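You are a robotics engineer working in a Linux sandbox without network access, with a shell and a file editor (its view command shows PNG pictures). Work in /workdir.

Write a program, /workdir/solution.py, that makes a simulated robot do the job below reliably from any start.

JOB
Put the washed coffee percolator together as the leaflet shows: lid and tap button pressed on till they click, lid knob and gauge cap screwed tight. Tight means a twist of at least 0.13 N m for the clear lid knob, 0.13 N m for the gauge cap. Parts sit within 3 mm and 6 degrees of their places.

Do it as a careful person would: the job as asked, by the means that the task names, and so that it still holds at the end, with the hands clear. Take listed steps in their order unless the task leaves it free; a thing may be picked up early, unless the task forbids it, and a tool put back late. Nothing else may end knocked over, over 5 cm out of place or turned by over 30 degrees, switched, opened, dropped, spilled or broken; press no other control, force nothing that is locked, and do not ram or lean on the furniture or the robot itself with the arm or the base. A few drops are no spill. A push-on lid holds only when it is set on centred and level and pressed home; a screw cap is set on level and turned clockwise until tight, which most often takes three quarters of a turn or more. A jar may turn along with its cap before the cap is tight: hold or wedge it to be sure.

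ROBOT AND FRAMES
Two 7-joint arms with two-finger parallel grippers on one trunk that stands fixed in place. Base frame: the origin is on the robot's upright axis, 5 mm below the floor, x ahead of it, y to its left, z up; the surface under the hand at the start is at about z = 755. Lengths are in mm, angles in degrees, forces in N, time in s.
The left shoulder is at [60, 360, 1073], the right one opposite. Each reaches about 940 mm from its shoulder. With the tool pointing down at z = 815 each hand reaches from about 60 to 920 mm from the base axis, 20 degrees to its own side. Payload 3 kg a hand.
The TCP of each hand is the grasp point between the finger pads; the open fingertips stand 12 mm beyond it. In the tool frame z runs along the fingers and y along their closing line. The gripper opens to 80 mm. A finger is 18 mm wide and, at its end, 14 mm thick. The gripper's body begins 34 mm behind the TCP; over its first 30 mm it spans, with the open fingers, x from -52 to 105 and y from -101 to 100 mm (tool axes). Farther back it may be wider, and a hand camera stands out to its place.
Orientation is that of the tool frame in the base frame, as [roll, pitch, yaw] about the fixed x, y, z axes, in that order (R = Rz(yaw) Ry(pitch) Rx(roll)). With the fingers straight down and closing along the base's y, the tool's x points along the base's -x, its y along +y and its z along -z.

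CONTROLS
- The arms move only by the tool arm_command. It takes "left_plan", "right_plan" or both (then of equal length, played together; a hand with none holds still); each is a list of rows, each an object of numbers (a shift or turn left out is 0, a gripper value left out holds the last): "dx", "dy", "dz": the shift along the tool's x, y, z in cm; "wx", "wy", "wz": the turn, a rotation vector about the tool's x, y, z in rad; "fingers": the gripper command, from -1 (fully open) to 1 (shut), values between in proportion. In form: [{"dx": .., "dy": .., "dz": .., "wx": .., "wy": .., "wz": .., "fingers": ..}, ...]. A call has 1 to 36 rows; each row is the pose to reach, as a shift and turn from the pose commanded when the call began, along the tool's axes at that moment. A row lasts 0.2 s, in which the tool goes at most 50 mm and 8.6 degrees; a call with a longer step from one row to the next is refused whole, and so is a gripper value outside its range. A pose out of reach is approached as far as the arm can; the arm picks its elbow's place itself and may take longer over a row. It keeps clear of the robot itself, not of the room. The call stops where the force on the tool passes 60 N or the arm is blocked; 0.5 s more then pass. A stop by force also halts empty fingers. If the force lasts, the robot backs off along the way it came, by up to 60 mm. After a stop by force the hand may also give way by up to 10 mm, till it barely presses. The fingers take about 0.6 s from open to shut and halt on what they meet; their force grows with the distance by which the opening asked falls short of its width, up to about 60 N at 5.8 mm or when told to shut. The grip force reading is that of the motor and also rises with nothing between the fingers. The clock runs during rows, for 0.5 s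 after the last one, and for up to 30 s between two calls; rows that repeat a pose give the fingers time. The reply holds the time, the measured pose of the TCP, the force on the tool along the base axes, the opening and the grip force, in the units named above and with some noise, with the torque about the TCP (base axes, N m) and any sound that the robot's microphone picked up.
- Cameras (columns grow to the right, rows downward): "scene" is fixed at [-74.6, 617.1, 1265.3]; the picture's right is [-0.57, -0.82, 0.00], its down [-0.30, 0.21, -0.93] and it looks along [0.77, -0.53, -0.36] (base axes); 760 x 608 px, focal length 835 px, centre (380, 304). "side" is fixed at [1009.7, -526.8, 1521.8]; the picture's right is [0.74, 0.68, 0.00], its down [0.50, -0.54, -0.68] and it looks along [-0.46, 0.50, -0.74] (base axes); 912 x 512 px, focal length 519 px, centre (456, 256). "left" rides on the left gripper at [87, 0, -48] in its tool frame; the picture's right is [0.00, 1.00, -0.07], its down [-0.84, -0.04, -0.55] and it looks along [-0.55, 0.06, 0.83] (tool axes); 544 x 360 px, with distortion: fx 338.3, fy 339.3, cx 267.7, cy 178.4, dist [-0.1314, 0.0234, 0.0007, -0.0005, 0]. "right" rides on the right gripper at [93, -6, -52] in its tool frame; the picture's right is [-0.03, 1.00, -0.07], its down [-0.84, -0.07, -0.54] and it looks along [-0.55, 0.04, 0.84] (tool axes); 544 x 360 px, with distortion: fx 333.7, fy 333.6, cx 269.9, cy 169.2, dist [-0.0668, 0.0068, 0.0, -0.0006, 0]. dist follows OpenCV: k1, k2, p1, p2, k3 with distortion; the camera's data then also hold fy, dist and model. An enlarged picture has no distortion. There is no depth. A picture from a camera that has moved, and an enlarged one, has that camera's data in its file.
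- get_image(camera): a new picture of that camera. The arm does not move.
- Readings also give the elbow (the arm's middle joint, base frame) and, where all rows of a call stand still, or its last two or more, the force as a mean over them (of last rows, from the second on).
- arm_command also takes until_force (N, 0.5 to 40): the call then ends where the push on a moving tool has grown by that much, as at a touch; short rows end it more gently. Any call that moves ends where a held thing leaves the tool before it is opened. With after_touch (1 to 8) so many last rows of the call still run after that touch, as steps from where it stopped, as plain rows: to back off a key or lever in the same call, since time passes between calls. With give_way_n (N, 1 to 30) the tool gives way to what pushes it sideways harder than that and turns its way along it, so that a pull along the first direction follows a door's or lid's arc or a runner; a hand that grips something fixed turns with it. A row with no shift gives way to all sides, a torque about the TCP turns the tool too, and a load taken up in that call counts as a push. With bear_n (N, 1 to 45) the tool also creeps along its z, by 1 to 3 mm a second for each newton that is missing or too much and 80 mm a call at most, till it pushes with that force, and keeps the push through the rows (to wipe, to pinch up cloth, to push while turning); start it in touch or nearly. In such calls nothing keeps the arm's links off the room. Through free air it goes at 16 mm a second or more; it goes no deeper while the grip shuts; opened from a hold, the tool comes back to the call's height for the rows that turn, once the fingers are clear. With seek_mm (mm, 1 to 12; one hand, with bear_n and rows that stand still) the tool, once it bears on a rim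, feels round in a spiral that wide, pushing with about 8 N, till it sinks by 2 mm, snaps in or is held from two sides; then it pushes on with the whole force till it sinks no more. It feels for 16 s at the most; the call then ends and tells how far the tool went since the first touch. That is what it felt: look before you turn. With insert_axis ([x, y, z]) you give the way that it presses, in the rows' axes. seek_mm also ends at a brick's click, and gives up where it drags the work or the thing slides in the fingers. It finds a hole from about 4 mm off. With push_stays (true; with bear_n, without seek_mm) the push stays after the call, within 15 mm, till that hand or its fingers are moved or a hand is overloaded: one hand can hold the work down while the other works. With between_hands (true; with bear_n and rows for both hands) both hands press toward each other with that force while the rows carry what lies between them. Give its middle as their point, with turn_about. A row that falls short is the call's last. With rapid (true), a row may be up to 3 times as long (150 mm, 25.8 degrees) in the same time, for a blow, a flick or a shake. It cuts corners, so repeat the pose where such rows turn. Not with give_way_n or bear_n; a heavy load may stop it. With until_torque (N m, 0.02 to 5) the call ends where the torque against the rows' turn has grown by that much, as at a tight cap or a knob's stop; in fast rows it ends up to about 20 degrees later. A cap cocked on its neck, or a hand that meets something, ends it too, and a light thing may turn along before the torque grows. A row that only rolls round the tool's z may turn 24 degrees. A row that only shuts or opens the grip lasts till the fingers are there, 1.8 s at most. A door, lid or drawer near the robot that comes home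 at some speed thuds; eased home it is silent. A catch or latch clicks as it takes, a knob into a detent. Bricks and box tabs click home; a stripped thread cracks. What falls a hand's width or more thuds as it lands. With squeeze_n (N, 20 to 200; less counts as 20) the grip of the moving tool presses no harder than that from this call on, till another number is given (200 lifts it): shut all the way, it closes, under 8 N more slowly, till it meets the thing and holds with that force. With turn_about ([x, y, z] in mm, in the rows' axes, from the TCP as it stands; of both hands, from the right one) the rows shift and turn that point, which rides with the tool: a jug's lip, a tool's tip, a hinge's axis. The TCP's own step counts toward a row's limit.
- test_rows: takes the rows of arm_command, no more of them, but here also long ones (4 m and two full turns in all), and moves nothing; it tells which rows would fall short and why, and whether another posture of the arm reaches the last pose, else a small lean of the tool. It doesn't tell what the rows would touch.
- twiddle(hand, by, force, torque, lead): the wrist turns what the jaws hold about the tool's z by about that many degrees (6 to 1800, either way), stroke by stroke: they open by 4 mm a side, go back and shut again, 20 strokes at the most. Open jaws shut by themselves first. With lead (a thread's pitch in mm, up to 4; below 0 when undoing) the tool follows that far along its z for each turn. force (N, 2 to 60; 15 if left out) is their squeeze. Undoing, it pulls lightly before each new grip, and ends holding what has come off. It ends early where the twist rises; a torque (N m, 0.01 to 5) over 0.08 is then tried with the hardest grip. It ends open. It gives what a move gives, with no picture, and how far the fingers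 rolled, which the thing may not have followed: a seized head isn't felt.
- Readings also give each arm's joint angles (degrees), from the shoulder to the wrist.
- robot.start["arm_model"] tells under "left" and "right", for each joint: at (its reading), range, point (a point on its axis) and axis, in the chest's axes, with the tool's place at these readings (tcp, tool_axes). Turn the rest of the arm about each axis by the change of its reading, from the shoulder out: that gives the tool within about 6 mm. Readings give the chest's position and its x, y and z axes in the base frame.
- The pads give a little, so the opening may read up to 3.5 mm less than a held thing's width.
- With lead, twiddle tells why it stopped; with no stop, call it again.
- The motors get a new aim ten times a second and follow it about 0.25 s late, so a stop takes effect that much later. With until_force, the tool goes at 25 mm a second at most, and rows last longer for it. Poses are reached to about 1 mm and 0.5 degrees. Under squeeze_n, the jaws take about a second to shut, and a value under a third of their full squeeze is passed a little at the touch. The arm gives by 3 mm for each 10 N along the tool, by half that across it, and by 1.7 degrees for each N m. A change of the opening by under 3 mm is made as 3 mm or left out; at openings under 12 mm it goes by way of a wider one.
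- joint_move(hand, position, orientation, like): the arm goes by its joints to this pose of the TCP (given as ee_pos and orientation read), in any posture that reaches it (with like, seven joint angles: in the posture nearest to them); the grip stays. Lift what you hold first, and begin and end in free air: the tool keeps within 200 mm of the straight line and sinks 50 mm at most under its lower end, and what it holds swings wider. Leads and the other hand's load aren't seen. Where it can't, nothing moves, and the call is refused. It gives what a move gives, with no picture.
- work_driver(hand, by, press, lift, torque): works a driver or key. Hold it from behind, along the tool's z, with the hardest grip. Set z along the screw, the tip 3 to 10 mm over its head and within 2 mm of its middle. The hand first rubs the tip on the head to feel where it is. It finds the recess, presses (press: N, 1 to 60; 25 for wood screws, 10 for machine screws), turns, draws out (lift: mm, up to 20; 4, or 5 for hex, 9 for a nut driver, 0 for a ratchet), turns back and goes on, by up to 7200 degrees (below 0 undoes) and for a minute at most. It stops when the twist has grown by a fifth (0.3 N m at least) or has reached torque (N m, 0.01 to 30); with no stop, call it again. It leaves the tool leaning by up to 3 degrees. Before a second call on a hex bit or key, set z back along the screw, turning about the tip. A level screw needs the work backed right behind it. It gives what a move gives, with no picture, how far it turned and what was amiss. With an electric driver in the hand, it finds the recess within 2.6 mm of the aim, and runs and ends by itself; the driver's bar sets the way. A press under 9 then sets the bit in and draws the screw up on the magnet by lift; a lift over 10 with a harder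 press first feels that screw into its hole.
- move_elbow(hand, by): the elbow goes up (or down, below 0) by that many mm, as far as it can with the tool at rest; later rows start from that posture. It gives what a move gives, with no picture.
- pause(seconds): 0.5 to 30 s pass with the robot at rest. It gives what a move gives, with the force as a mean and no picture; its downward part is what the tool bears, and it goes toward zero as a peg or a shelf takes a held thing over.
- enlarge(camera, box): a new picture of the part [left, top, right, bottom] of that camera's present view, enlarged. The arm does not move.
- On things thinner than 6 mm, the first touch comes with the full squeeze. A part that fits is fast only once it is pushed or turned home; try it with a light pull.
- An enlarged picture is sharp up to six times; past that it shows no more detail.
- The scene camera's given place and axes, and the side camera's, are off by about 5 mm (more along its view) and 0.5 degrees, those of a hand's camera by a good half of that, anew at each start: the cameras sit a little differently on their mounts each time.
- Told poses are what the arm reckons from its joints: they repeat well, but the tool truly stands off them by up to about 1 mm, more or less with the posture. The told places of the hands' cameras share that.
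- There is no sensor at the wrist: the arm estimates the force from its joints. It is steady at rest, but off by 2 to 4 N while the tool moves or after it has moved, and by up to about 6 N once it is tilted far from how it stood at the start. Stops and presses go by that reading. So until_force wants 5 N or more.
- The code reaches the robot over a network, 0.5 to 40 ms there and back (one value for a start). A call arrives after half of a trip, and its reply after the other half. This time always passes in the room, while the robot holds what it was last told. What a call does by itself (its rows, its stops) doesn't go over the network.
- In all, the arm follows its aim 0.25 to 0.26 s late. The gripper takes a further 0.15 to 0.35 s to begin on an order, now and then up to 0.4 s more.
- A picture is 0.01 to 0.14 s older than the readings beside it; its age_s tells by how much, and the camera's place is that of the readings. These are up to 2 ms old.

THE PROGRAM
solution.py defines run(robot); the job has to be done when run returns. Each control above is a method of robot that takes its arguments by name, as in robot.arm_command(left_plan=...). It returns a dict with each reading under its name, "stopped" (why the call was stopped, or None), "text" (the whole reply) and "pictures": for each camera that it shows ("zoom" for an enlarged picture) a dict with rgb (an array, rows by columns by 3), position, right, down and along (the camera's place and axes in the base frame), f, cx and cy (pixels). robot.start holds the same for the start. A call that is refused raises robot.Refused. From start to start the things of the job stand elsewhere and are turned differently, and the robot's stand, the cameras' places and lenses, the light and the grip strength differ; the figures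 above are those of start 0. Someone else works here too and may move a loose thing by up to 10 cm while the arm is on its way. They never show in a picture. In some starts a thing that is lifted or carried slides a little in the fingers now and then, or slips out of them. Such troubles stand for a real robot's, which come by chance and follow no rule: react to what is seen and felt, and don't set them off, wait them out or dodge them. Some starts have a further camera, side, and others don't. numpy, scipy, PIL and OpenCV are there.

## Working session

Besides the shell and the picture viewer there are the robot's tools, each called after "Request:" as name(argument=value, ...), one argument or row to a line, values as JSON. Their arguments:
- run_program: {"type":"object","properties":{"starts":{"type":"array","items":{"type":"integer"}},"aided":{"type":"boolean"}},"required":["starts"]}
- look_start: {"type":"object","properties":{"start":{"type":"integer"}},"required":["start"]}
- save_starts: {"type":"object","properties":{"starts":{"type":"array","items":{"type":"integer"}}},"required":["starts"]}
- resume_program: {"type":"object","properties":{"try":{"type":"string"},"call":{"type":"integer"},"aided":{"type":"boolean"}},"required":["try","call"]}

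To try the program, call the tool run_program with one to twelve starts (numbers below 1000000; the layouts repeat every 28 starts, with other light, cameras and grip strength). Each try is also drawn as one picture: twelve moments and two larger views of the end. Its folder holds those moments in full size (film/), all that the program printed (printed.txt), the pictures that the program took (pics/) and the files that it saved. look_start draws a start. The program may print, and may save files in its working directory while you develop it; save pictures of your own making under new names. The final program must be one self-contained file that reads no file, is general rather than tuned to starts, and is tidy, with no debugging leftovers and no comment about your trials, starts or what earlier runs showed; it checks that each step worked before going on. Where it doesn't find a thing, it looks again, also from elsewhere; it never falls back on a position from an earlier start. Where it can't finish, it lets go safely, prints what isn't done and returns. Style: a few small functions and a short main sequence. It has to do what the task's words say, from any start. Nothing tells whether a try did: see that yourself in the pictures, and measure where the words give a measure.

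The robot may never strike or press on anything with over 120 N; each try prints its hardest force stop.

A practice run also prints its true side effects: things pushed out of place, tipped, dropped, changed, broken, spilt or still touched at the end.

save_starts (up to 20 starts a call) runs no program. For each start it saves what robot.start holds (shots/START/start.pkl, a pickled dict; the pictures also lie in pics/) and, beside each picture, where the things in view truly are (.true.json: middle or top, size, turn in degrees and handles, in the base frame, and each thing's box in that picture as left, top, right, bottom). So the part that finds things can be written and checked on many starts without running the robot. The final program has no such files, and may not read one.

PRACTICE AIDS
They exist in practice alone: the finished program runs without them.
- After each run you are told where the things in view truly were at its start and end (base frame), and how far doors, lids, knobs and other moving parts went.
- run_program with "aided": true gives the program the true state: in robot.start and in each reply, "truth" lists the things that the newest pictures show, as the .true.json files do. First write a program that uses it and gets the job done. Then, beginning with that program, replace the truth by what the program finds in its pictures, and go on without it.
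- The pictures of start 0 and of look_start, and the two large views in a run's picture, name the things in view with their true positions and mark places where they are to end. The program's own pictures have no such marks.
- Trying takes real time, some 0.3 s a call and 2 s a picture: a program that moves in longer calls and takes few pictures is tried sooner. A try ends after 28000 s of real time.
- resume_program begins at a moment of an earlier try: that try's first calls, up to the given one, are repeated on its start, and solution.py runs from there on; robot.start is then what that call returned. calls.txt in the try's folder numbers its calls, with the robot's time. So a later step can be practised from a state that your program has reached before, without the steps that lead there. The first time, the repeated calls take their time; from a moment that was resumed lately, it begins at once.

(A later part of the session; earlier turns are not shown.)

```bash
cd /workdir; cat src/c_vis.py src/d_hand.py
```

```text
# ------------------------------------------------------------------ seeing

class View:
    """A picture with its colour gradients. mount corrects the camera's given place."""

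    def __init__(self, picture, mount):
        self.rgb, self.f = picture["rgb"], picture["f"]
        self.centre = np.array([picture["cx"], picture["cy"]]) - .5
        self.given = camera_pose(picture)
        self.pose = self.given @ mount
        smooth = cv2.GaussianBlur(22 * np.sqrt(np.float32(self.rgb) + 30), (0, 0), 1)
        self.gx, self.gy = (cv2.Sobel(smooth, -1, dx, 1 - dx) / 8 for dx in (1, 0))
        self.noise = max(.25, np.percentile(np.sqrt((self.gx ** 2 + self.gy ** 2).sum(2)), 25))

    def pixels(self, points):
        """Where points, given in the camera's frame, show."""
        return self.centre + self.f * points[..., :2] / np.maximum(points[..., 2:], 1)

    def shows(self, pixels):
        return ((pixels > 3) & (pixels < np.array(self.rgb.shape[1::-1]) - 4)).all(-1)

    def outline(self, shape, pose, spacing=5):
        """The edge rows of a shape at pose, in the camera's frame, spacing pixels apart."""
        eye = inv(pose)[:3, 3]
        return shape.outline(eye, spacing * norm(eye - UP * (shape.low + shape.height) / 2) / self.f)

    def trace(self, rows, pose):
        """Pixels and normals of edge rows."""
        pixels = self.pixels(apply(pose, rows[:, :3]))
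        along = self.pixels(apply(pose, rows[:, :3] + .1 * rows[:, 3:6])) - pixels
        return pixels, unit(along)[:, ::-1] * [1, -1]

    def edges(self, pixels, normals, lit, reach):
        """Offsets and strengths of the edges met along each normal."""
        steps = np.arange(-reach, reach + .1, .5)
        spots = np.float32(pixels[:, None] + steps[:, None] * normals[:, None])
        gx, gy = (cv2.remap(g, spots, None, cv2.INTER_CUBIC) for g in (self.gx, self.gy))
        nx, ny = normals.T[:, :, None, None]
        slope = gx * nx + gy * ny
        across, along = norm(slope, axis=2), norm(gx * ny - gy * nx, axis=2)[:, 1:-1]
        before, here, after = across[:, :-2], across[:, 1:-1], across[:, 2:]
        peak = (here > before) & (here >= after) & (slope.sum(2)[:, 1:-1] * lit[:, None] >= 0)
        offset = steps[1:-1] + peak * .25 * (before - after) / np.minimum(before - 2 * here + after, -1e-6)
        aligned = np.clip((here ** 2 - 3 * along ** 2) / (here ** 2 + along ** 2 + 1e-6), 0, 1)
        return offset, peak * aligned * here ** 2 / (here ** 2 + 9 * self.noise ** 2) * np.sqrt(here / (here + 4))


def camera_pose(picture):
    return frame(picture["position"], np.column_stack([picture[k] for k in ("right", "down", "along")]))


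def adjust(scene, count, slack=6):
    """Lay outlines on the pictures' edges, starting up to about slack pixels off.

    scene(x) lists (view, shape, pose in the camera's frame) for count unknowns x, each expected
    within about 1 of zero. Returns x and, for each entry, the share of its outline that is found.
    """
    x = np.zeros(count)
    for step, blur in enumerate(np.geomspace(slack, .7, 9)):
        entries = scene(x)
        if step % 4 == 0:
            outlines = [view.outline(shape, pose) for view, shape, pose in entries]
        nudged = [scene(x + dx) for dx in 1e-3 * np.eye(count)]
        terms = []
        for i, ((view, _, pose), rows) in enumerate(zip(entries, outlines)):
            pixels, normals = view.trace(rows, pose)
            offset, strength = view.edges(pixels, normals, rows[:, 6], round(3 * blur) + 2)
            moved = np.array([view.pixels(apply(other[i][2], rows[:, :3])) for other in nudged])
            shown = view.shows(pixels)
            terms.append((offset, strength * shown[:, None], 1e3 * ((moved - pixels) * normals).sum(2).T,
                          shown, np.full(len(rows), i)))
        offset, strength, rate, shown, entry = map(np.concatenate, zip(*terms))
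        dx = np.zeros(count)
        for _ in range(6):
            pull = strength * np.exp(-.5 * ((offset - (rate @ dx)[:, None]) / blur) ** 2)
            total = pull.sum(1)
            found = total / (total + .15)
            weighted = rate.T * found / (4 * blur ** 2)
            aim = (pull * offset).sum(1) / (total + 1e-9)
            dx = np.linalg.solve(weighted @ rate + np.eye(count), weighted @ aim - x)
        x = x + dx
    return x, np.bincount(entry, found) / np.maximum(np.bincount(entry, shown), 10)


def fit(views, shape, pose, freedom, slack=6, about=None):
    """Refine a shape's pose. freedom: the likely shifts and turns, in the frame about."""
    about = frame(pose[:3, 3]) if about is None else about
    basis = np.diag(freedom)[np.flatnonzero(freedom)]
    cameras, local = [inv(view.pose) for view in views], inv(about) @ pose

    def placed(x):
        move = x @ basis
        return about @ frame(move[:3], turn(move[3:])) @ local

    x, found = adjust(lambda x: [(v, shape, c @ placed(x)) for v, c in zip(views, cameras)], len(basis), slack)
    return placed(x), found


# ------------------------------------------------------------------ hands

class Hand:
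    """One arm with its gripper and camera."""

    def __init__(self, robot, side):
        self.robot, self.side, self.sign = robot, side, 1 if side == "left" else -1
        self.note(robot.start)
        self.lens = robot.start["pictures"][side]
        self.camera = inv(self.pose) @ camera_pose(self.lens)
        self.mount = np.eye(4)

    def note(self, reply):
        self.reply = reply
        axes = Rotation.from_euler("xyz", reply[self.side + "_orientation"], degrees=True).as_matrix()
        self.pose = frame(reply[self.side + "_ee_pos"], axes)
        self.at = self.pose[:3, 3]
        self.width = reply[self.side + "_gripper_width"]
        self.force = np.array(reply[self.side + "_force"])
        return reply

    def command(self, rows, **options):
        return self.note(self.robot.arm_command(**{self.side + "_plan": rows}, **options))

    def rows(self, poses):
        moves = [inv(self.pose) @ pose for pose in poses]
        values = [[*m[:3, 3] / 10, *Rotation.from_matrix(m[:3, :3]).as_rotvec()] for m in moves]
        return [dict(zip(("dx", "dy", "dz", "wx", "wy", "wz"), map(float, row))) for row in values]

    def move(self, *goals, step=40, rest=2, **options):
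        """Go through the goals in straight lines, step mm to a row, and rest there for some rows."""
        path = [self.pose]
        for goal in goals:
            start = path[-1]
            way = inv(start) @ goal
            swing = Rotation.from_matrix(way[:3, :3]).as_rotvec(degrees=True)
            count = int(max(norm(way[:3, 3]) / step, norm(swing) / 7.5)) + 1
            path += [start @ frame(way[:3, 3] * k / count, turn(swing * k / count)) for k in range(1, count + 1)]
        path = path[1:] + path[-1:] * rest
        for first in range(0, len(path), 36):
            self.command(self.rows(path[first:first + 36]), **options)
        return self.reply

    def settle(self, goal):
        for _ in range(3):
            if norm(goal[:3, 3] - self.at) < .35:
                break
            self.move(goal, rest=1)

    def open(self, width):
        self.command([{"fingers": float(np.clip(1 - width / 40, -1, 1))}] * 2)

    def shut(self, squeeze):
        self.command([{"fingers": 1}] * 2, squeeze_n=squeeze)

    def aimed(self, target, yaw, lean, distance, off=(0, 0)):
        """The tool pose at which the camera has target at that distance, off its axis by (right, down)."""
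        axes = attitude(yaw, lean)
        return frame(target - axes @ apply(self.camera, distance * unit(np.array([*off, 1]))), axes)

    def look(self, target=None, radius=0):
        """A picture of everything in view, or of the ball round target."""
        size = np.array(self.lens["rgb"].shape[1::-1])
        middle = half = size / 2
        if target is not None:
            spot = apply(inv(self.pose @ self.camera @ self.mount), target)
            ray = np.clip(spot[:2] / max(spot[2], 1), -1, 1)
            ray = ray * (1 + self.lens.get("dist", [0])[0] * ray @ ray)
            half = size * np.clip(self.lens["f"] * radius / max(spot[2], 1) / size[1], 1 / 12, .5)
            middle = np.clip([self.lens["cx"], self.lens["cy"]] + self.lens["f"] * ray, half, size - half)
        box = [int(round(v)) for v in (*middle - half, *middle + half)]
        return View(self.robot.enlarge(camera=self.side, box=box)["pictures"]["zoom"], self.mount)
```

```bash
cd /workdir; cat dev/dbg.py dev/e4.py dev/e5.py dev/state11.py; head -c 9000 runs/010_start11/printed.txt
```

```text
# ---------------- dev instrumentation
import pickle, time
np.set_printoptions(precision=2, suppress=True, linewidth=200)
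TRUTH={}
class Spy:
    def __init__(s,robot):
        s.robot=robot; s.start=robot.start; s.Refused=robot.Refused; s.n=0; s.see(robot.start)
    def see(s,r):
        for t in r.get('truth') or []: TRUTH[t['name']]=t
    def __getattr__(s,name):
        def call(**k):
            r=getattr(s.robot,name)(**k); s.n+=1; s.see(r); return r
        return call
def say(h,tag=''):
    r=h.reply; extra=[l for l in r['text'].split('\n') if not l.startswith(('left_','right_','chest','t:')) and 'joints allow' not in l]
    print('#%d'%h.robot.n,tag,'t',r['t'],h.at,'yaw %.1f'%wrap(r[h.side+'_orientation'][2]-180),'F',h.force,'T',r[h.side+'_ft_torque'],'w',h.width,r[h.side+'_grasp_force'],[e[:60] if e.startswith('stopped in') and 'as much as' in e else e for e in extra] or '')
def tru(*names):
    for n in names:
        t=[v for k,v in TRUTH.items() if k.endswith(n)][0]; print('   true',n,*[v for k,v in t.items() if k not in('name','box','size')],end=';')
    print()
def calibrate(h,C):
    V=[]; s=-h.sign
    for yaw,lean,d,off in [(-30,0,230,(0,0)),(20,30,220,(0,0)),(30,0,300,(.3,-.2)),(30,-12,180,(0,0)),(90,0,230,(-.25,0))]:
        h.move(h.aimed(C,s*yaw,lean,d,off)); V.append(h.look(C,90))
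    def un(x): return frame(C+10*x[:3],np.eye(3)*(1+.03*x[3]))@frame(-208.6*UP), frame(3*x[4:7],turn(.4*x[7:]))
    def scene(x):
        pot,m=un(x); return [(v,RIM,inv(v.given@m)@pot) for v in V]
    x,f=adjust(scene,10,10); pot,h.mount=un(x); print(h.side,pot[:3,3],pot[0,0],3*x[4:7],.4*x[7:],f)
    h.move(frame([480,h.sign*330,1080],attitude(0)))
    return pot
def pick(h,name,shape,S,gz,width,safe,lean=0,sq=30,yaw=0):
    t=TRUTH[name]; pose=frame([*t['centre'][:2],t['foot_top_z'][0]],S*np.eye(3))
    def g(): return frame(apply(pose,gz*UP),attitude(yaw,lean))
    h.open(width+12); top=shifted(g(),UP*(safe-g()[2,3])); V=[]
    h.move(shifted(h.pose,UP*(safe-h.at[2])),top,shifted(g(),UP*130))
    rad=np.hypot(shape.radius,shape.height/4)+10
    V.append(h.look(apply(pose,UP*shape.height/2),rad)); h.move(shifted(g(),UP*40)); V.append(h.look(apply(pose,UP*shape.height*.6),rad))
    pose,f=fit(V,shape,pose,[3,3,3,0,0,0],8); print(name,pose[:3,3],f,t['centre'],t['foot_top_z'])
    h.move(shifted(g(),UP*25),g(),step=12); h.settle(g()); h.shut(sq); say(h,'gripped')
    held=inv(h.pose)@pose
    h.move(shifted(h.pose,UP*20),step=10,rest=0); h.move(shifted(h.pose,UP*(safe-h.at[2]))); say(h,'lifted')
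    return held
def inhand(h,shape,held):
    pose=h.pose@held; v=h.look(apply(pose,UP*shape.height*.4),np.hypot(shape.radius,shape.height/4)+8)
    p,f=fit([v],shape,pose,[1,.3,2,.5,3,0],about=h.pose); a=inv(h.pose)@p
    print('   inhand',held[:3,3],a[:3,3],a[:3,2],f)
def run(robot):
    robot=Spy(robot); L,R=Hand(robot,'left'),Hand(robot,'right')
    t=TRUTH['coffee percolator']; face=t['yaw']-90; z0,z1=t['foot_top_z']
    C=np.array(t['centre'])-25.3*heading(face); C[2]=z1
    for h in (R,L): h.move(frame([480,h.sign*330,1080],attitude(0)))
    potR=calibrate(R,C); pot=calibrate(L,C); S=pot[0,0]; rim=apply(pot,208.6*UP)[2]
    print('STATE',dict(potR=potR.tolist(),pot=pot.tolist(),L=L.mount.tolist(),R=R.mount.tolist(),face=face))
    def tool(base,held,yaw=0,lean=0):
        A=attitude(yaw,lean); return frame(base-A@held[:3,3],A)
    h=L
    for name,shape,gz,w,zin,zend in [('pump stem',STEM,151,10,56,34),('basket spring',SPRING,16,17,206,166),('brass collar',COLLAR,13.3,27,206,169),('coffee basket',BASKET,42,17,206,138),('spreader plate',SPREADER,16.5,21,206,178)]:
        safe=rim+gz+25
        held=pick(h,name,shape,S,gz,w,max(safe,rim+60))
        h.move(tool(apply(pot,UP*235),held)); inhand(h,shape,held)
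        g=tool(apply(pot,UP*zin),held); h.move(g,step=25); h.settle(g); say(h,'above')
        h.move(tool(apply(pot,UP*zend),held),step=4,until_force=6); say(h,'down'); print('   base z',(apply(inv(pot)@h.pose@held,0*UP)))
        h.open(w+10); h.move(shifted(h.pose,UP*(rim+120-h.at[2]))); h.move(shifted(h.pose,X*35)); h.look(apply(pot,UP*130),60); tru(name,'stem')
    h.move(frame([480,330,1080],attitude(0)))
    h=R; pot=potR
    held=pick(h,'percolator lid',LID,S,25,41,rim+70,sq=50)
    h.move(tool(apply(pot,UP*245),held)); inhand(h,LID,held)
    g=tool(apply(pot,UP*214),held); h.move(g,step=25); h.settle(g); say(h,'above')
    h.move(tool(apply(pot,UP*200),held),step=2,until_force=6); say(h,'down'); print('   base z',(apply(inv(pot)@h.pose@held,0*UP)))
    for i in range(8):
        h.move(shifted(h.pose,-UP*2),step=2); say(h,'press')
        if abs(h.force[2])>45 or 'click' in h.reply['text']: break
    h.open(60); h.move(shifted(h.pose,UP*80)); h.look(apply(pot,UP*220),80); tru('percolator lid','percolator')

    lid=h.pose
    held=pick(h,'clear lid knob',KNOB,S,15,37,rim+90,sq=30,yaw=-20)
    h.move(tool(apply(pot,UP*265),held)); inhand(h,KNOB,held)
    g=tool(apply(pot,UP*245),held); h.move(g,step=25); h.settle(g); say(h,'above')
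    h.move(tool(apply(pot,UP*226),held),step=2,until_force=6); say(h,'down'); print('   base z',(apply(inv(pot)@h.pose@held,0*UP))); h.look(apply(pot,UP*230),30); tru('knob')
    for i in range(6):
        h.note(robot.twiddle(hand='right',by=90,force=20,torque=.2,lead=2.5)); say(h,'twiddle'); tru('knob','percolator lid','percolator')
    print(h.reply.keys())
    h.open(60); h.move(shifted(h.pose,UP*80)); h.look(apply(pot,UP*230),40)
    held=pick(h,'gauge tube',TUBE,S,126,12,rim+150,sq=25)
    def site(shape,r,a,yaw,z):
        p=pot@frame(r*heading(face+a)); V=[]
        for dy,lean in[(-25,0),(20,20)]:
            h.move(h.aimed(apply(p,UP*z),yaw+dy,lean,300,(0,-.35))); V.append(h.look(apply(p,UP*(z-10)),28))
        p2,f=fit(V,shape,p,[3,3,1,0,0,0],12); print('site',p[:3,3],p2[:3,3],f); return p2
    gy=wrap(face+42.8+180); G=site(GAUGE,97.4,42.8,gy,179)
    h.move(tool(apply(G,UP*215),held,gy)); inhand(h,TUBE,held)
    g=tool(apply(G,UP*185),held,gy); h.move(g,step=25); h.settle(g); say(h,'above'); h.look(apply(G,UP*180),20)
    h.move(tool(apply(G,UP*50),held,gy),step=5,until_force=7); say(h,'down'); print('   base z',(apply(inv(G)@h.pose@held,0*UP)));tru('tube')
    h.open(24); h.move(shifted(h.pose,UP*35)); say(h);tru('tube'); h.look(apply(G,UP*180),25); h.shut(30)
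    h.move(shifted(h.pose,-UP*40),step=3,until_force=8); say(h,'push'); tru('tube')
    h.move(shifted(h.pose,UP*80))
    held=pick(h,'gauge cap',CAP,S,23,27,rim+90,sq=30)
    h.move(tool(apply(G,UP*270),held,gy+25)); inhand(h,CAP,held)
    g=tool(apply(G,UP*200),held,gy+25); h.move(g,step=25); h.settle(g); say(h,'above')
    h.move(tool(apply(G,UP*168),held,gy+25),step=3,until_force=6); say(h,'down'); print('   base z',(apply(inv(G)@h.pose@held,0*UP))); h.look(apply(G,UP*175),25); tru('cap')
    for i in range(9):
        h.note(robot.twiddle(hand='right',by=50,force=20,torque=.2,lead=2.5)); say(h,'twiddle'); tru('cap','percolator')
    h.open(45); h.move(shifted(h.pose,UP*100)); h.look(apply(G,UP*180),30)
    held=pick(h,'tap button',BUTTON,S,18,25,rim+90,sq=40,lean=20)
    ty=wrap(face+180); T=site(TAP,113,0,ty,83)
    h.move(tool(apply(T,UP*120),held,ty,20)); inhand(h,BUTTON,held)
    g=tool(apply(T,UP*90),held,ty,20); h.move(g,step=25); h.settle(g); say(h,'above')
    h.move(tool(apply(T,UP*70),held,ty,20),step=2,until_force=6); say(h,'down'); print('   base z',(apply(inv(T)@h.pose@held,0*UP))); h.look(apply(T,UP*75),25);tru('button')
    for i in range(8):
        h.move(shifted(h.pose,-UP*1.5),step=2); say(h,'press'); tru('button','percolator')
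        if abs(h.force[2])>25 or 'click' in h.reply['text']: break
    h.open(40); h.move(h.pose@frame(-50*UP)); h.look(apply(T,UP*80),30); tru('button','percolator')
def roll(h,by,dz=0,rate=22,**k):
    n=int(abs(by)/rate)+1
    return h.command([dict(wz=float(np.radians(by)*i/n),dz=dz/10*i/n) for i in range(1,n+1)],**k)
def run(robot):
    robot=Spy(robot); r=robot.pause(seconds=.5); robot.start=dict(r,pictures={s:robot.get_image(camera=s)['pictures'][s] for s in('left','right')})
    L,h=Hand(robot,'left'),Hand(robot,'right'); pot=np.array(STATE['potR']); L.mount=np.array(STATE['L']); h.mount=np.array(STATE['R'])
    say(h); h.shut(20)
    try: roll(h,80,.6,until_torque=.15)
    except robot.Refused as e: print(e); roll(h,80,0,until_torque=.15)
    say(h,'roll'); tru('knob')
    for i in range(9):
        h.open(46); roll(h,-160); say(h,'back'); h.shut(20)
        for k in range(2):
            roll(h,80,0,**(dict(until_torque=.15) if i<3 else {})); say(h,'roll'); tru('knob','percolator')
            if abs(TRUTH['coffee percolator']['yaw']+90)>5: break
        else: continue
        break
    for k in range(3): roll(h,10,rate=5); say(h,'drag'); tru('knob','percolator')
    for k in range(3): roll(h,-10,rate=5); say(h,'undrag'); tru('knob','percolator')
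    h.note(robot.pause(seconds=1)); say(h,'rest')
    h.move(shifted(h.pose,UP*8),step=3); h.note(robot.pause(seconds=1)); say(h,'lift'); tru('knob','percolator')
    for k in range(2): roll(h,10,rate=5); say(h,'air')
    for k in range(2): roll(h,-10,rate=5); say(h,'unair')
    h.move(shifted(h.pose,-UP*8),step=3); say(h,'down')
STATE={'potR': [[0.9627337167593014, 0.0, 0.0, 578.2165213893803], [0.0, 0.9627337167593014, 0.0, 115.92765909079145], [0.0, 0.0, 0.9627337167593014, 756.7882075084271], [0.0, 0.0, 0.0, 1.0]], 'pot': [[0.9621923603484359, 0.0, 0.0, 578.4268769037241], [0.0, 0.9621923603484359, 0.0, 116.23633503618692], [0.0, 0.0, 0.9621923603484359, 756.526426037185], [0.0, 0.0, 0.0, 1.0]], 'L': [[0.999966365775022, 0.007627959843556011, -0.003013560571814299, -0.5210920953072702], [-0.0076294377964655985, 0.9999707805757255, -0.00047924282352592557, 0.6322566747617508], [0.0030098168722962064, 0.0005022184774935185, 0.9999953443786606, 0.12971879622686405], [0.0, 0.0, 0.0, 1.0]], 'R': [[0.9999871159679649, -0.004257983645501722, -0.0027635978988387122, -0.5359511591300623], [0.00425480832305418, 0.9999902825761743, -0.0011538454649617726, 2.0213584363775876], [0.0027684840989058894, 0.0011420720194382846, 0.9999955155735931, -3.8549018641811656], [0.0, 0.0, 0.0, 1.0]], 'face': -179.0}
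#3  t 238.7 [ 577.8  115.8 1000.8] yaw -0.2 F [ 1.  -1.   1.7] T [0.15, 0.29, -0.02] w 34.3 27.4 ['stops so far: 1, the hardest at 60 N']
#5 roll t 241.9 [ 577.9  115.6 1000. ] yaw -79.9 F [ 1.5 -0.8  1.5] T [0.08, 0.27, -0.01] w 34.3 19.2 ['stops so far: 1, the hardest at 60 N']
   true knob [578.0, 115.0, 995.0] 112.0 0 [980.0, 1009.0];
#7 back t 245.3 [577.8 116.  999.7] yaw 80.5 F [ 0.7 -1.1  1.6] T [0.31, 0.0, -0.21] w 46.3 0.1 ['stops so far: 1, the hardest at 60 N']
#9 roll t 248.1 [ 578.2  115.1 1000.9] yaw 45.8 F [ 2.3 -2.2  1.5] T [0.0, 0.35, -0.03] w 34.3 17.9 ['stops so far: 1, the hardest at 60 N', 'stopped in row 3 (right hand): the torque grew by the amount asked; the commanded pose is now the measured one']
   true knob [578.0, 114.0, 994.0] 78.0 0 [980.0, 1008.0];   true percolator [553.0, 114.0, 857.0] -90.0 0 [757.0, 958.0];
#10 roll t 249.4 [ 578.2  114.8 1000.4] yaw -34.3 F [ 1.  -1.6  1.5] T [0.02, 0.07, -0.08] w 34.3 17.5 ['stops so far: 1, the hardest at 60 N']
   true knob [577.0, 115.0, 994.0] -2.0 0 [980.0, 1008.0];   true percolator [553.0, 115.0, 857.0] -91.0 0 [757.0, 958.0];
#12 back t 252.8 [ 578.2  115.5 1000.8] yaw 126.1 F [ 1.  -0.3  0.9] T [0.25, 0.22, -0.1] w 46.3 0.1 ['stops so far: 1, the hardest at 60 N']
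#14 roll t 257.0 [578.4 115.  999.9] yaw 46.0 F [ 0.4  1.  -1.3] T [0.14, 0.28, 0.0] w 34.3 17.7 ['stops so far: 1, the hardest at 60 N']
   true knob [579.0, 115.0, 993.0] -82.0 0 [979.0, 1007.0];   true percolator [554.0, 115.0, 857.0] -91.0 0 [757.0, 958.0];
#15 roll t 258.3 [578.5 114.6 999.2] yaw -34.6 F [ 1.5  0.2 -4.8] T [-0.07, 0.32, 0.01] w 34.3 18.1 ['stops so far: 1, the hardest at 60 N']
   true knob [579.0, 115.0, 992.0] -163.0 0 [978.0, 1007.0];   true percolator [555.0, 116.0, 857.0] -93.0 0 [757.0, 958.0];
#17 back t 262.9 [ 578.7  114.9 1001. ] yaw 126.1 F [ 2.1 -0.2 -0.1] T [-0.01, 0.34, -0.07] w 46.3 0.1 ['stops so far: 1, the hardest at 60 N']
#19 roll t 265.9 [ 578.7  114.6 1000. ] yaw 45.4 F [ 3.1 -1.4  0.8] T [0.16, 0.22, -0.04] w 34.6 17.6 ['stops so far: 1, the hardest at 60 N']
   true knob [578.0, 114.0, 992.0] 117.0 0 [978.0, 1006.0];   true percolator [554.0, 115.0, 857.0] -93.0 0 [757.0, 958.0];
#20 roll t 268.0 [578.2 115.3 999.5] yaw -34.2 F [ 2.2 -0.3 -1.7] T [0.15, 0.45, -0.08] w 34.6 18.0 ['stops so far: 1, the hardest at 60 N']
   true knob [578.0, 116.0, 991.0] 37.0 0 [977.0, 1005.0];   true percolator [554.0, 118.0, 857.0] -95.0 0 [757.0, 958.0];
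#22 back t 271.9 [ 578.2  114.9 1000.4] yaw 126.0 F [ 1.6 -0.9  1.7] T [0.24, 0.29, -0.08] w 46.5 0.1 ['stops so far: 1, the hardest at 60 N']
#24 roll t 274.9 [578.4 115.5 999.9] yaw 45.7 F [-0.9  0.7  0.5] T [-0.02, 0.0, -0.1] w 34.6 17.1 ['stops so far: 1, the hardest at 60 N']
   true knob [579.0, 116.0, 991.0] -43.0 0 [977.0, 1005.0];   true percolator [555.0, 119.0, 857.0] -97.0 0 [757.0, 958.0];
#25 drag t 276.8 [578.5 115.6 999.8] yaw 35.7 F [ 2.1  0.5 -1.1] T [0.09, 0.23, 0.01] w 34.6 17.6 ['stops so far: 1, the hardest at 60 N']
   true knob [580.0, 116.0, 991.0] -53.0 0 [976.0, 1005.0];   true percolator [556.0, 119.0, 857.0] -97.0 0 [757.0, 958.0];
#26 drag t 277.9 [578.8 115.5 999.8] yaw 25.6 F [ 1.8  0.1 -2.7] T [0.1, 0.25, -0.07] w 34.6 18.2 ['stops so far: 1, the hardest at 60 N']
   true knob [580.0, 116.0, 990.0] -63.0 0 [976.0, 1004.0];   true percolator [556.0, 119.0, 857.0] -97.0 0 [757.0, 958.0];
#27 drag t 279.0 [578.8 115.5 999.7] yaw 15.6 F [ 1.1 -0.6 -1.8] T [0.21, 0.19, -0.23] w 34.6 17.4 ['stops so far: 1, the hardest at 60 N']
   true knob [580.0, 116.0, 990.0] -73.0 0 [976.0, 1004.0];   true percolator [556.0, 119.0, 857.0] -98.0 0 [757.0, 958.0];
#28 undrag t 280.1 [578.9 115.3 999.8] yaw 25.7 F [ 0.   0.3 -2.2] T [0.08, 0.18, -0.12] w 34.6 18.2 ['stops so far: 1, the hardest at 60 N']
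   true knob [580.0, 116.0, 990.0] -63.0 0 [976.0, 1004.0];   true percolator [556.0, 119.0, 857.0] -98.0 0 [757.0, 958.0];
#29 undrag t 281.2 [ 578.8  115.2 1000. ] yaw 35.8 F [ 0.8 -0.2 -2.4] T [0.1, 0.25, -0.16] w 34.6 17.8 ['stops so far: 1, the hardest at 60 N']
   true knob [580.0, 116.0, 991.0] -53.0 0 [976.0, 1005.0];   true percolator [556.0, 119.0, 857.0] -98.0 0 [757.0, 958.0];
#30 undrag t 282.3 [578.2 115.2 999.9] yaw 45.9 F [ 1.6  0.1 -2.6] T [0.06, 0.16, -0.22] w 34.6 17.7 ['stops so far: 1, the hardest at 60 N']
   true knob [579.0, 116.0, 991.0] -43.0 0 [977.0, 1005.0];   true percolator [555.0, 119.0, 857.0] -96.0 0 [757.0, 958.0];
#31 rest t 283.8 [578.2 115.2 999.9] yaw 45.8 F [ 1.5  0.2 -2.4] T [0.08, 0.16, -0.21] w 34.6 17.3 ['stops so far: 1, the hardest at 60 N']
#33 lift t 286.9 [ 578.8  115.2 1009.6] yaw 45.8 F [  1.   -0.1 -11.2] T [0.26, 0.38, -0.02] w 34.6 17.8 ['stops so far: 1, the hardest at 60 N']
   true knob [580.0, 116.0, 1000.0] -43.0 0 [986.0, 1014.0];   true percolator [556.0, 119.0, 867.0] -96.0 0 [766.0, 968.0];
#34 air t 288.0 [ 578.7  115.1 1009.7] yaw 35.6 F [  1.1   0.  -12.1] T [0.16, 0.18, -0.02] w 34.6 17.6 ['stops so far: 1, the hardest at 60 N']
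#35 air t 289.1 [ 578.   114.6 1009.5] yaw 25.9 F [  1.   -1.  -11.4] T [0.15, 0.17, -0.08] w 34.6 17.7 ['stops so far: 1, the hardest at 60 N']
#36 unair t 290.3 [ 578.2  115.  1009.3] yaw 35.6 F [  1.3   0.  -10.3] T [0.08, 0.25, -0.09] w 34.6 17.4 ['stops so far: 1, the hardest at 60 N']
#37 unair t 291.4 [ 578.2  114.6 1009.5] yaw 45.6 F [  0.6   0.3 -10.1] T [0.05, 0.09, -0.16] w 34.6 17.5 ['stops so far: 1, the hardest at 60 N']
#38 down t 292.9 [ 578.6  115.1 1001.4] yaw 45.6 F [  0.9  -0.1 -10.4] T [-0.05, 0.16, -0.04] w 34.6 17.7 ['stops so far: 1, the hardest at 60 N']
```

```bash
cd /workdir; ls runs/009_start11 runs/009_start11/film runs/010_start11; ls runs/009_start11/pics | head -80; cat dev/truth.py dev/vis0.py dev/mont.py; cat shots/0/pics/000_left.true.json | head -c 3500; tail -c 3000 runs/010_start11/*.txt | tail -30
```

```text
runs/009_start11:
calls.txt
film
film.png
pics
printed.txt
solution.py

runs/009_start11/film:
00_0s.png
01_26s.png
02_52s.png
03_75s.png
04_99s.png
05_125s.png
06_169s.png
07_213s.png
08_267s.png
09_366s.png
10_481s.png
11_576s.png

runs/010_start11:
calls.txt
film
film.png
pics
printed.txt
solution.py
000_left.json
000_left.png
000_right.json
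000_right.png
000_scene.json
000_scene.png
000_side.json
000_side.png
005_zoom.json
005_zoom.png
007_zoom.json
007_zoom.png
009_zoom.json
009_zoom.png
012_zoom.json
012_zoom.png
014_zoom.json
014_zoom.png
018_zoom.json
018_zoom.png
020_zoom.json
020_zoom.png
023_zoom.json
023_zoom.png
025_zoom.json
025_zoom.png
027_zoom.json
027_zoom.png
032_zoom.json
032_zoom.png
035_zoom.json
035_zoom.png
042_zoom.json
042_zoom.png
053_zoom.json
053_zoom.png
057_zoom.json
057_zoom.png
059_zoom.json
059_zoom.png
070_zoom.json
070_zoom.png
081_zoom.json
081_zoom.png
085_zoom.json
085_zoom.png
087_zoom.json
087_zoom.png
098_zoom.json
098_zoom.png
109_zoom.json
109_zoom.png
112_zoom.json
112_zoom.png
115_zoom.json
115_zoom.png
123_zoom.json
123_zoom.png
133_zoom.json
133_zoom.png
137_zoom.json
137_zoom.png
139_zoom.json
139_zoom.png
149_zoom.json
149_zoom.png
159_zoom.json
159_zoom.png
164_zoom.json
164_zoom.png
166_zoom.json
166_zoom.png
174_zoom.json
174_zoom.png
192_zoom.json
192_zoom.png
195_zoom.json
195_zoom.png
197_zoom.json
197_zoom.png
import json,numpy as np
SHORT={'coffee percolator':'pot','pump stem':'stem','basket spring':'spring','brass collar':'collar','coffee basket':'basket','spreader plate':'spreader','gauge tube':'tube','percolator lid':'lid','clear lid knob':'knob','gauge cap':'cap','tap button':'button','coffee percolator leaflet':'leaflet'}
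def truth(s):
    T={'trays':{}}
    for c in('scene','side','left','right'):
        for t in json.load(open(f'/workdir/shots/{s%28}/pics/000_{c}.true.json'))['things']:
            if t['name'] in SHORT: T[SHORT[t['name']]]=t
            if 'tray' in t['name']: T['trays'][tuple(t['centre'])]=t
    p=T['pot']; S=p['size'][2]/208.6; a=np.radians(p['yaw']-90)
    T['axis']=np.r_[np.array(p['centre'][:2])-25.4*S*np.array([np.cos(a),np.sin(a)]),p['foot_top_z'][0]]; T['S']=S; T['face']=p['yaw']-90
    return T
import numpy as np, cv2
from scipy.spatial.transform import Rotation as Rot
UP=np.array([0,0,1.])
def unit(v): return v/(np.linalg.norm(v,axis=-1,keepdims=True)+1e-12)
def turn(w): return Rot.from_rotvec(w,degrees=True).as_matrix()
class View:
    def __init__(s,pic,mount):
        s.pic,s.mount=pic,mount; s.rgb=pic['rgb']; s.f=pic['f']; s.c=np.array([pic['cx'],pic['cy']])-.5
        s.R0=np.column_stack([pic['right'],pic['down'],pic['along']])
        g=cv2.GaussianBlur(np.sqrt(s.rgb.astype('f')+30)*22,(0,0),1.0)
        s.grad=np.dstack([cv2.Sobel(g,cv2.CV_32F,1,0)/8,cv2.Sobel(g,cv2.CV_32F,0,1)/8])
        s.noise=max(.25,float(np.percentile(np.linalg.norm(s.grad,axis=2),25))); s.update()
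    def update(s):
        s.eye=s.pic['position']+s.R0@s.mount[:3]; s.R=s.R0@turn(s.mount[3:])
    def project(s,P):
        c=(P-s.eye)@s.R
        return s.c+s.f*c[...,:2]/np.maximum(c[...,2:],1.)
    def edges(s,uv,n,reach,sign):
        t=np.arange(-reach,reach+.1,.5); q=(uv[:,None]+t[:,None]*n[:,None]).astype('f')
        gx,gy=(cv2.remap(np.ascontiguousarray(s.grad[...,k:k+3]),q,None,cv2.INTER_CUBIC) for k in(0,3))
        nx,ny=n[:,0,None,None],n[:,1,None,None]
        a=((gx*nx+gy*ny)**2).sum(2); b=((gx*ny-gy*nx)**2).sum(2); m=np.sqrt(a)
        l,c,r=m[:,:-2],m[:,1:-1],m[:,2:]
        peak=(c>l)&(c>=r)&((gx*nx+gy*ny).sum(2)[:,1:-1]*sign[:,None]>=0)
        at=t[1:-1]+np.where(peak,.25*(l-r)/np.minimum(l-2*c+r,-1e-6),0)
        agree=np.clip((a-3*b)/(a+b+1e-6),0,1)[:,1:-1]
        return at,peak*agree*c**2/(c**2+(3*s.noise)**2)*(c/(c+4))**.5
class Shape:
    def __init__(s,profile,rings=None,walls=None,signs={}):
        s.signs=signs
        s.profile=p=np.array(profile,float)
        s.rings=[i for i in range(len(p)) if p[i,0]>0] if rings is None else rings
        s.walls=[i for i in range(len(p)-1) if p[i+1,1]-p[i,1]>2.5] if walls is None else walls
        s.z0=p[:,1].min()-2; s.size=np.hypot(2*p[:,0].max(),np.ptp(p[:,1]))
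        s.solid=np.zeros((int(np.ptp(p[:,1])*8)+34,int(p[:,0].max()*8)+18),np.uint8)
        cv2.fillPoly(s.solid,[np.round((p-[0,s.z0])*8).astype(np.int32)],1); s.solid=cv2.erode(s.solid,np.ones((3,3)))
    def outline(s,eye,step):
        """edge points and tangents in own frame"""
        az,d=np.arctan2(eye[1],eye[0]),np.hypot(eye[0],eye[1]); P,T,I=[],[],[]
        for i in s.rings:
            r,z=s.profile[i]; n=int(np.clip(6.3*r/step,12,90)); a=az+np.arange(n)*2*np.pi/n
            P.append(np.c_[r*np.cos(a),r*np.sin(a),np.full(n,z)]); T.append(np.c_[-np.sin(a),np.cos(a),0*a]); I.append(np.full(n,i))
        for i in s.walls:
            (r0,z0),(r1,z1)=s.profile[i:i+2]; k=(r1-r0)/(z1-z0); c=(r0+k*(eye[2]-z0))/d
            if abs(c)>=1: continue
            n=int(np.clip(abs(z1-z0)*d/np.linalg.norm(eye)/step,1,40)); u=(np.arange(n)+.5)/n; r,z=r0+u*(r1-r0),z0+u*(z1-z0)
            for a in(az+np.arccos(c),az-np.arccos(c)):
                P.append(np.c_[r*np.cos(a),r*np.sin(a),z]); T.append(np.tile([k*np.cos(a),k*np.sin(a),1],(n,1))); I.append(i+u)
        P,T,I=np.vstack(P),np.vstack(T),np.concatenate(I)
        Q=P[:,None]+unit(eye-P)[:,None]*np.arange(.7,s.size,.8)[:,None]
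        iz=np.clip((Q[...,2]-s.z0)*8+.5,0,s.solid.shape[0]-1).astype(int); ir=np.clip(np.hypot(Q[...,0],Q[...,1])*8+.5,0,s.solid.shape[1]-1).astype(int)
        ok=~s.solid[iz,ir].any(1)
        return P[ok],T[ok],I[ok]
def fit(groups,x0,spread,blurs=(6,4,3,2,1.5,1,.7,.7),hook=None):
    """groups: (view, shape, place) with place(x,P,I)->world"""
    x=np.array(x0,float); spread=np.array(spread,float); data=[]
    def pixels(x):
        if hook: hook(x)
        return [v.project(place(x,P,I)) for v,place,P,T,I in data]
    for it,blur in enumerate(blurs):
        if hook: hook(x)
        if it in(0,len(blurs)//2):
            data=[];sg=[]
            for v,sh,place in groups:
                F=place(x,np.vstack([np.zeros(3),np.eye(3)]),None); eye=np.linalg.solve((F[1:]-F[0]).T,v.eye-F[0])
                P,T,I=sh.outline(eye,5*np.linalg.norm(eye)/v.f); uv=v.project(place(x,P,I))
                ok=((uv>3)&(uv<np.array(v.rgb.shape[1::-1])-4)).all(1)
                if ok.any(): data.append((v,place,P[ok],T[ok],I[ok])); sg.append(np.array([sh.signs.get(i,0) for i in I[ok]]))
        uv=pixels(x); ns=[unit(v.project(place(x,P+.1*T,I))-u)[:,::-1]*[1,-1] for (v,place,P,T,I),u in zip(data,uv)]
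        E=[d[0].edges(u,n,round(3*blur)+2,g) for d,u,n,g in zip(data,uv,ns,sg)]
        at,st=np.vstack([e[0] for e in E]),np.vstack([e[1] for e in E]); n=np.vstack(ns); U=np.vstack(uv)
        J=np.column_stack([((np.vstack(pixels(x+1e-3*d))-U)*n).sum(1)*1e3 for d in np.diag(spread)])
        dx=np.zeros(len(x))
        for _ in range(6):
            k=st*np.exp(-.5*((at-(J@dx)[:,None])/blur)**2); tot=k.sum(1)
            aim=(k*at).sum(1)/(tot+1e-9); w=tot/(tot+.15)
            H=(J.T*w)@J/(4*blur**2)+np.eye(len(x))
            dx=np.linalg.solve(H,(J.T*w)@aim/(4*blur**2)-(x-x0)/spread)
        res=aim-J@dx; x=x+dx*spread
    uv=pixels(x)
    return x,dict(w=w,rms=np.sqrt((w*res**2).sum()/w.sum()),sd=np.sqrt(np.diag(np.linalg.inv(H)))*spread,uv=uv,views=[d[0] for d in data],score=w.mean())
def draw(info,zoom=1):
    out={};k=0
    for v,uv in zip(info['views'],info['uv']):
        im=out.setdefault(id(v),cv2.resize(v.rgb[...,::-1],None,fx=zoom,fy=zoom,interpolation=cv2.INTER_CUBIC))
        for p in uv:
            cv2.circle(im,tuple(np.round(((p+.5)*zoom-.5)*16).astype(int).tolist()),16,(0,255,0) if info['w'][k]>.5 else (0,0,255),-1,cv2.LINE_AA,4);k+=1
    return list(out.values())
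def sheet(ims,cols,fn='dev/m.png',w=None):
    if w: ims=[cv2.resize(i,(w,int(i.shape[0]*w/i.shape[1])),interpolation=cv2.INTER_AREA) for i in ims]
    H=max(i.shape[0] for i in ims);W=max(i.shape[1] for i in ims)
    ims=[cv2.copyMakeBorder(i,0,H-i.shape[0],0,W-i.shape[1],0) for i in ims]
    while len(ims)%cols: ims.append(ims[0]*0)
    cv2.imwrite(fn,np.vstack([np.hstack(ims[i:i+cols]) for i in range(0,len(ims),cols)]))
import sys,cv2,numpy as np
# usage: mont.py out cols width files...
out,cols,w=sys.argv[1],int(sys.argv[2]),int(sys.argv[3])
ims=[]
for f in sys.argv[4:]:
    im=cv2.imread(f); im=cv2.resize(im,(w,int(im.shape[0]*w/im.shape[1])),interpolation=cv2.INTER_AREA if w<im.shape[1] else cv2.INTER_CUBIC)
    p=f.split('/'); lab=(p[1][:14]+' ' if len(p)>2 else '')+p[-1][:-4]
    cv2.putText(im,lab,(3,12),0,0.42,(0,0,0),3);cv2.putText(im,lab,(3,12),0,0.42,(0,255,255),1); ims.append(im)
h=max(i.shape[0] for i in ims)
ims=[np.vstack([i,np.zeros((h-i.shape[0],w,3),np.uint8)]) for i in ims]
while len(ims)%cols: ims.append(np.zeros_like(ims[0]))
cv2.imwrite(out,np.vstack([np.hstack(ims[i:i+cols]) for i in range(0,len(ims),cols)]))
{"time_s": 0.0, "things": [{"name": "coffee percolator", "centre": [643.0, 19.0, 856.0], "size": [195.0, 190.0, 201.0], "yaw": -103.0, "tilt": 0, "foot_top_z": [755.0, 956.0], "box": [-19, -16, 103, 267]}, {"name": "pump stem", "centre": [598.0, 340.0, 838.0], "size": [37.0, 37.0, 155.0], "yaw": 171.0, "tilt": 0, "foot_top_z": [761.0, 916.0], "box": [307, 8, 382, 71]}, {"name": "basket spring", "centre": [502.0, 253.0, 770.0], "size": [16.0, 16.0, 19.0], "yaw": 120.0, "tilt": 0, "foot_top_z": [761.0, 779.0]}, {"name": "brass collar", "centre": [724.0, 253.0, 765.0], "size": [26.0, 26.0, 9.0], "yaw": -82.0, "tilt": 0, "foot_top_z": [761.0, 770.0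], "box": [234, 127, 256, 149]}, {"name": "coffee basket", "centre": [626.0, 245.0, 781.0], "size": [97.0, 97.0, 41.0], "yaw": -14.0, "tilt": 0, "foot_top_z": [761.0, 802.0], "box": [182, 6, 285, 112]}, {"name": "spreader plate", "centre": [755.0, 350.0, 769.0], "size": [101.0, 101.0, 17.0], "yaw": -16.0, "tilt": 0, "foot_top_z": [761.0, 777.0], "box": [282, 119, 360, 190]}, {"name": "gauge tube", "centre": [666.0, -297.0, 823.0], "size": [11.0, 11.0, 127.0], "yaw": 17.0, "tilt": 0, "foot_top_z": [760.0, 887.0]}, {"name": "percolator lid", "centre": [775.0, -223.0, 776.0], "size": [136.0, 136.0, 32.0], "yaw": -179.0, "tilt": 0, "foot_top_z": [760.0, 792.0]}, {"name": "clear lid knob", "centre": [641.0, -216.0, 774.0], "size": [35.0, 35.0, 28.0], "yaw": -79.0, "tilt": 0, "foot_top_z": [760.0, 788.0]}, {"name": "gauge cap", "centre": [596.0, -239.0, 773.0], "size": [26.0, 26.0, 26.0], "yaw": -122.0, "tilt": 0, "foot_top_z": [760.0, 786.0]}, {"name": "tap button", "centre": [632.0, -287.0, 771.0], "size": [24.0, 24.0, 21.0], "yaw": 14.0, "tilt": 0, "foot_top_z": [760.0, 781.0]}, {"name": "green parts tray", "centre": [718.0, -239.0, 767.0], "size": [233.0, 327.0, 23.0], "yaw": -73.0, "tilt": 0, "foot_top_z": [755.0, 779.0]}, {"name": "green parts tray", "centre": [634.0, 311.0, 763.0], "size": [238.0, 353.0, 15.0], "yaw": -87.0, "tilt": 0, "foot_top_z": [755.0, 770.0], "box": [167, -20, 418, 203]}, {"name": "coffee percolator leaflet", "centre": [883.0, 41.0, 1042.0], "size": [420.0, 155.0, 283.0], "yaw": -84.0, "tilt": 0, "foot_top_z": [900.0, 1183.0], "box": [-19, 252, 258, 380]}, {"name": "mash mill crank", "centre": [1055.0, 150.0, 1070.0], "handles": [[1150.0, 160.0, 990.0]], "moves": "turns", "axis": [-0.99, -0.1, 0.0], "pivot": [1098.0, 154.0, 1075.0], "now": -0.0, "shut_open":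 [0.0, 360.0]}]}216 288.0 s arm_command
217 289.1 s arm_command
218 290.3 s arm_command
219 291.4 s arm_command
220 292.9 s arm_command

==> runs/010_start11/printed.txt <==
 N']
#24 roll t 274.9 [578.4 115.5 999.9] yaw 45.7 F [-0.9  0.7  0.5] T [-0.02, 0.0, -0.1] w 34.6 17.1 ['stops so far: 1, the hardest at 60 N']
   true knob [579.0, 116.0, 991.0] -43.0 0 [977.0, 1005.0];   true percolator [555.0, 119.0, 857.0] -97.0 0 [757.0, 958.0];
#25 drag t 276.8 [578.5 115.6 999.8] yaw 35.7 F [ 2.1  0.5 -1.1] T [0.09, 0.23, 0.01] w 34.6 17.6 ['stops so far: 1, the hardest at 60 N']
   true knob [580.0, 116.0, 991.0] -53.0 0 [976.0, 1005.0];   true percolator [556.0, 119.0, 857.0] -97.0 0 [757.0, 958.0];
#26 drag t 277.9 [578.8 115.5 999.8] yaw 25.6 F [ 1.8  0.1 -2.7] T [0.1, 0.25, -0.07] w 34.6 18.2 ['stops so far: 1, the hardest at 60 N']
   true knob [580.0, 116.0, 990.0] -63.0 0 [976.0, 1004.0];   true percolator [556.0, 119.0, 857.0] -97.0 0 [757.0, 958.0];
#27 drag t 279.0 [578.8 115.5 999.7] yaw 15.6 F [ 1.1 -0.6 -1.8] T [0.21, 0.19, -0.23] w 34.6 17.4 ['stops so far: 1, the hardest at 60 N']
   true knob [580.0, 116.0, 990.0] -73.0 0 [976.0, 1004.0];   true percolator [556.0, 119.0, 857.0] -98.0 0 [757.0, 958.0];
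#28 undrag t 280.1 [578.9 115.3 999.8] yaw 25.7 F [ 0.   0.3 -2.2] T [0.08, 0.18, -0.12] w 34.6 18.2 ['stops so far: 1, the hardest at 60 N']
   true knob [580.0, 116.0, 990.0] -63.0 0 [976.0, 1004.0];   true percolator [556.0, 119.0, 857.0] -98.0 0 [757.0, 958.0];
#29 undrag t 281.2 [ 578.8  115.2 1000. ] yaw 35.8 F [ 0.8 -0.2 -2.4] T [0.1, 0.25, -0.16] w 34.6 17.8 ['stops so far: 1, the hardest at 60 N']
   true knob [580.0, 116.0, 991.0] -53.0 0 [976.0, 1005.0];   true percolator [556.0, 119.0, 857.0] -98.0 0 [757.0, 958.0];
#30 undrag t 282.3 [578.2 115.2 999.9] yaw 45.9 F [ 1.6  0.1 -2.6] T [0.06, 0.16, -0.22] w 34.6 17.7 ['stops so far: 1, the hardest at 60 N']
   true knob [579.0, 116.0, 991.0] -43.0 0 [977.0, 1005.0];   true percolator [555.0, 119.0, 857.0] -96.0 0 [757.0, 958.0];
#31 rest t 283.8 [578.2 115.2 999.9] yaw 45.8 F [ 1.5  0.2 -2.4] T [0.08, 0.16, -0.21] w 34.6 17.3 ['stops so far: 1, the hardest at 60 N']
#33 lift t 286.9 [ 578.8  115.2 1009.6] yaw 45.8 F [  1.   -0.1 -11.2] T [0.26, 0.38, -0.02] w 34.6 17.8 ['stops so far: 1, the hardest at 60 N']
   true knob [580.0, 116.0, 1000.0] -43.0 0 [986.0, 1014.0];   true percolator [556.0, 119.0, 867.0] -96.0 0 [766.0, 968.0];
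#34 air t 288.0 [ 578.7  115.1 1009.7] yaw 35.6 F [  1.1   0.  -12.1] T [0.16, 0.18, -0.02] w 34.6 17.6 ['stops so far: 1, the hardest at 60 N']
#35 air t 289.1 [ 578.   114.6 1009.5] yaw 25.9 F [  1.   -1.  -11.4] T [0.15, 0.17, -0.08] w 34.6 17.7 ['stops so far: 1, the hardest at 60 N']
#36 unair t 290.3 [ 578.2  115.  1009.3] yaw 35.6 F [  1.3   0.  -10.3] T [0.08, 0.25, -0.09] w 34.6 17.4 ['stops so far: 1, the hardest at 60 N']
#37 unair t 291.4 [ 578.2  114.6 1009.5] yaw 45.6 F [  0.6   0.3 -10.1] T [0.05, 0.09, -0.16] w 34.6 17.5 ['stops so far: 1, the hardest at 60 N']
#38 down t 292.9 [ 578.6  115.1 1001.4] yaw 45.6 F [  0.9  -0.1 -10.4] T [-0.05, 0.16, -0.04] w 34.6 17.7 ['stops so far: 1, the hardest at 60 N']
```

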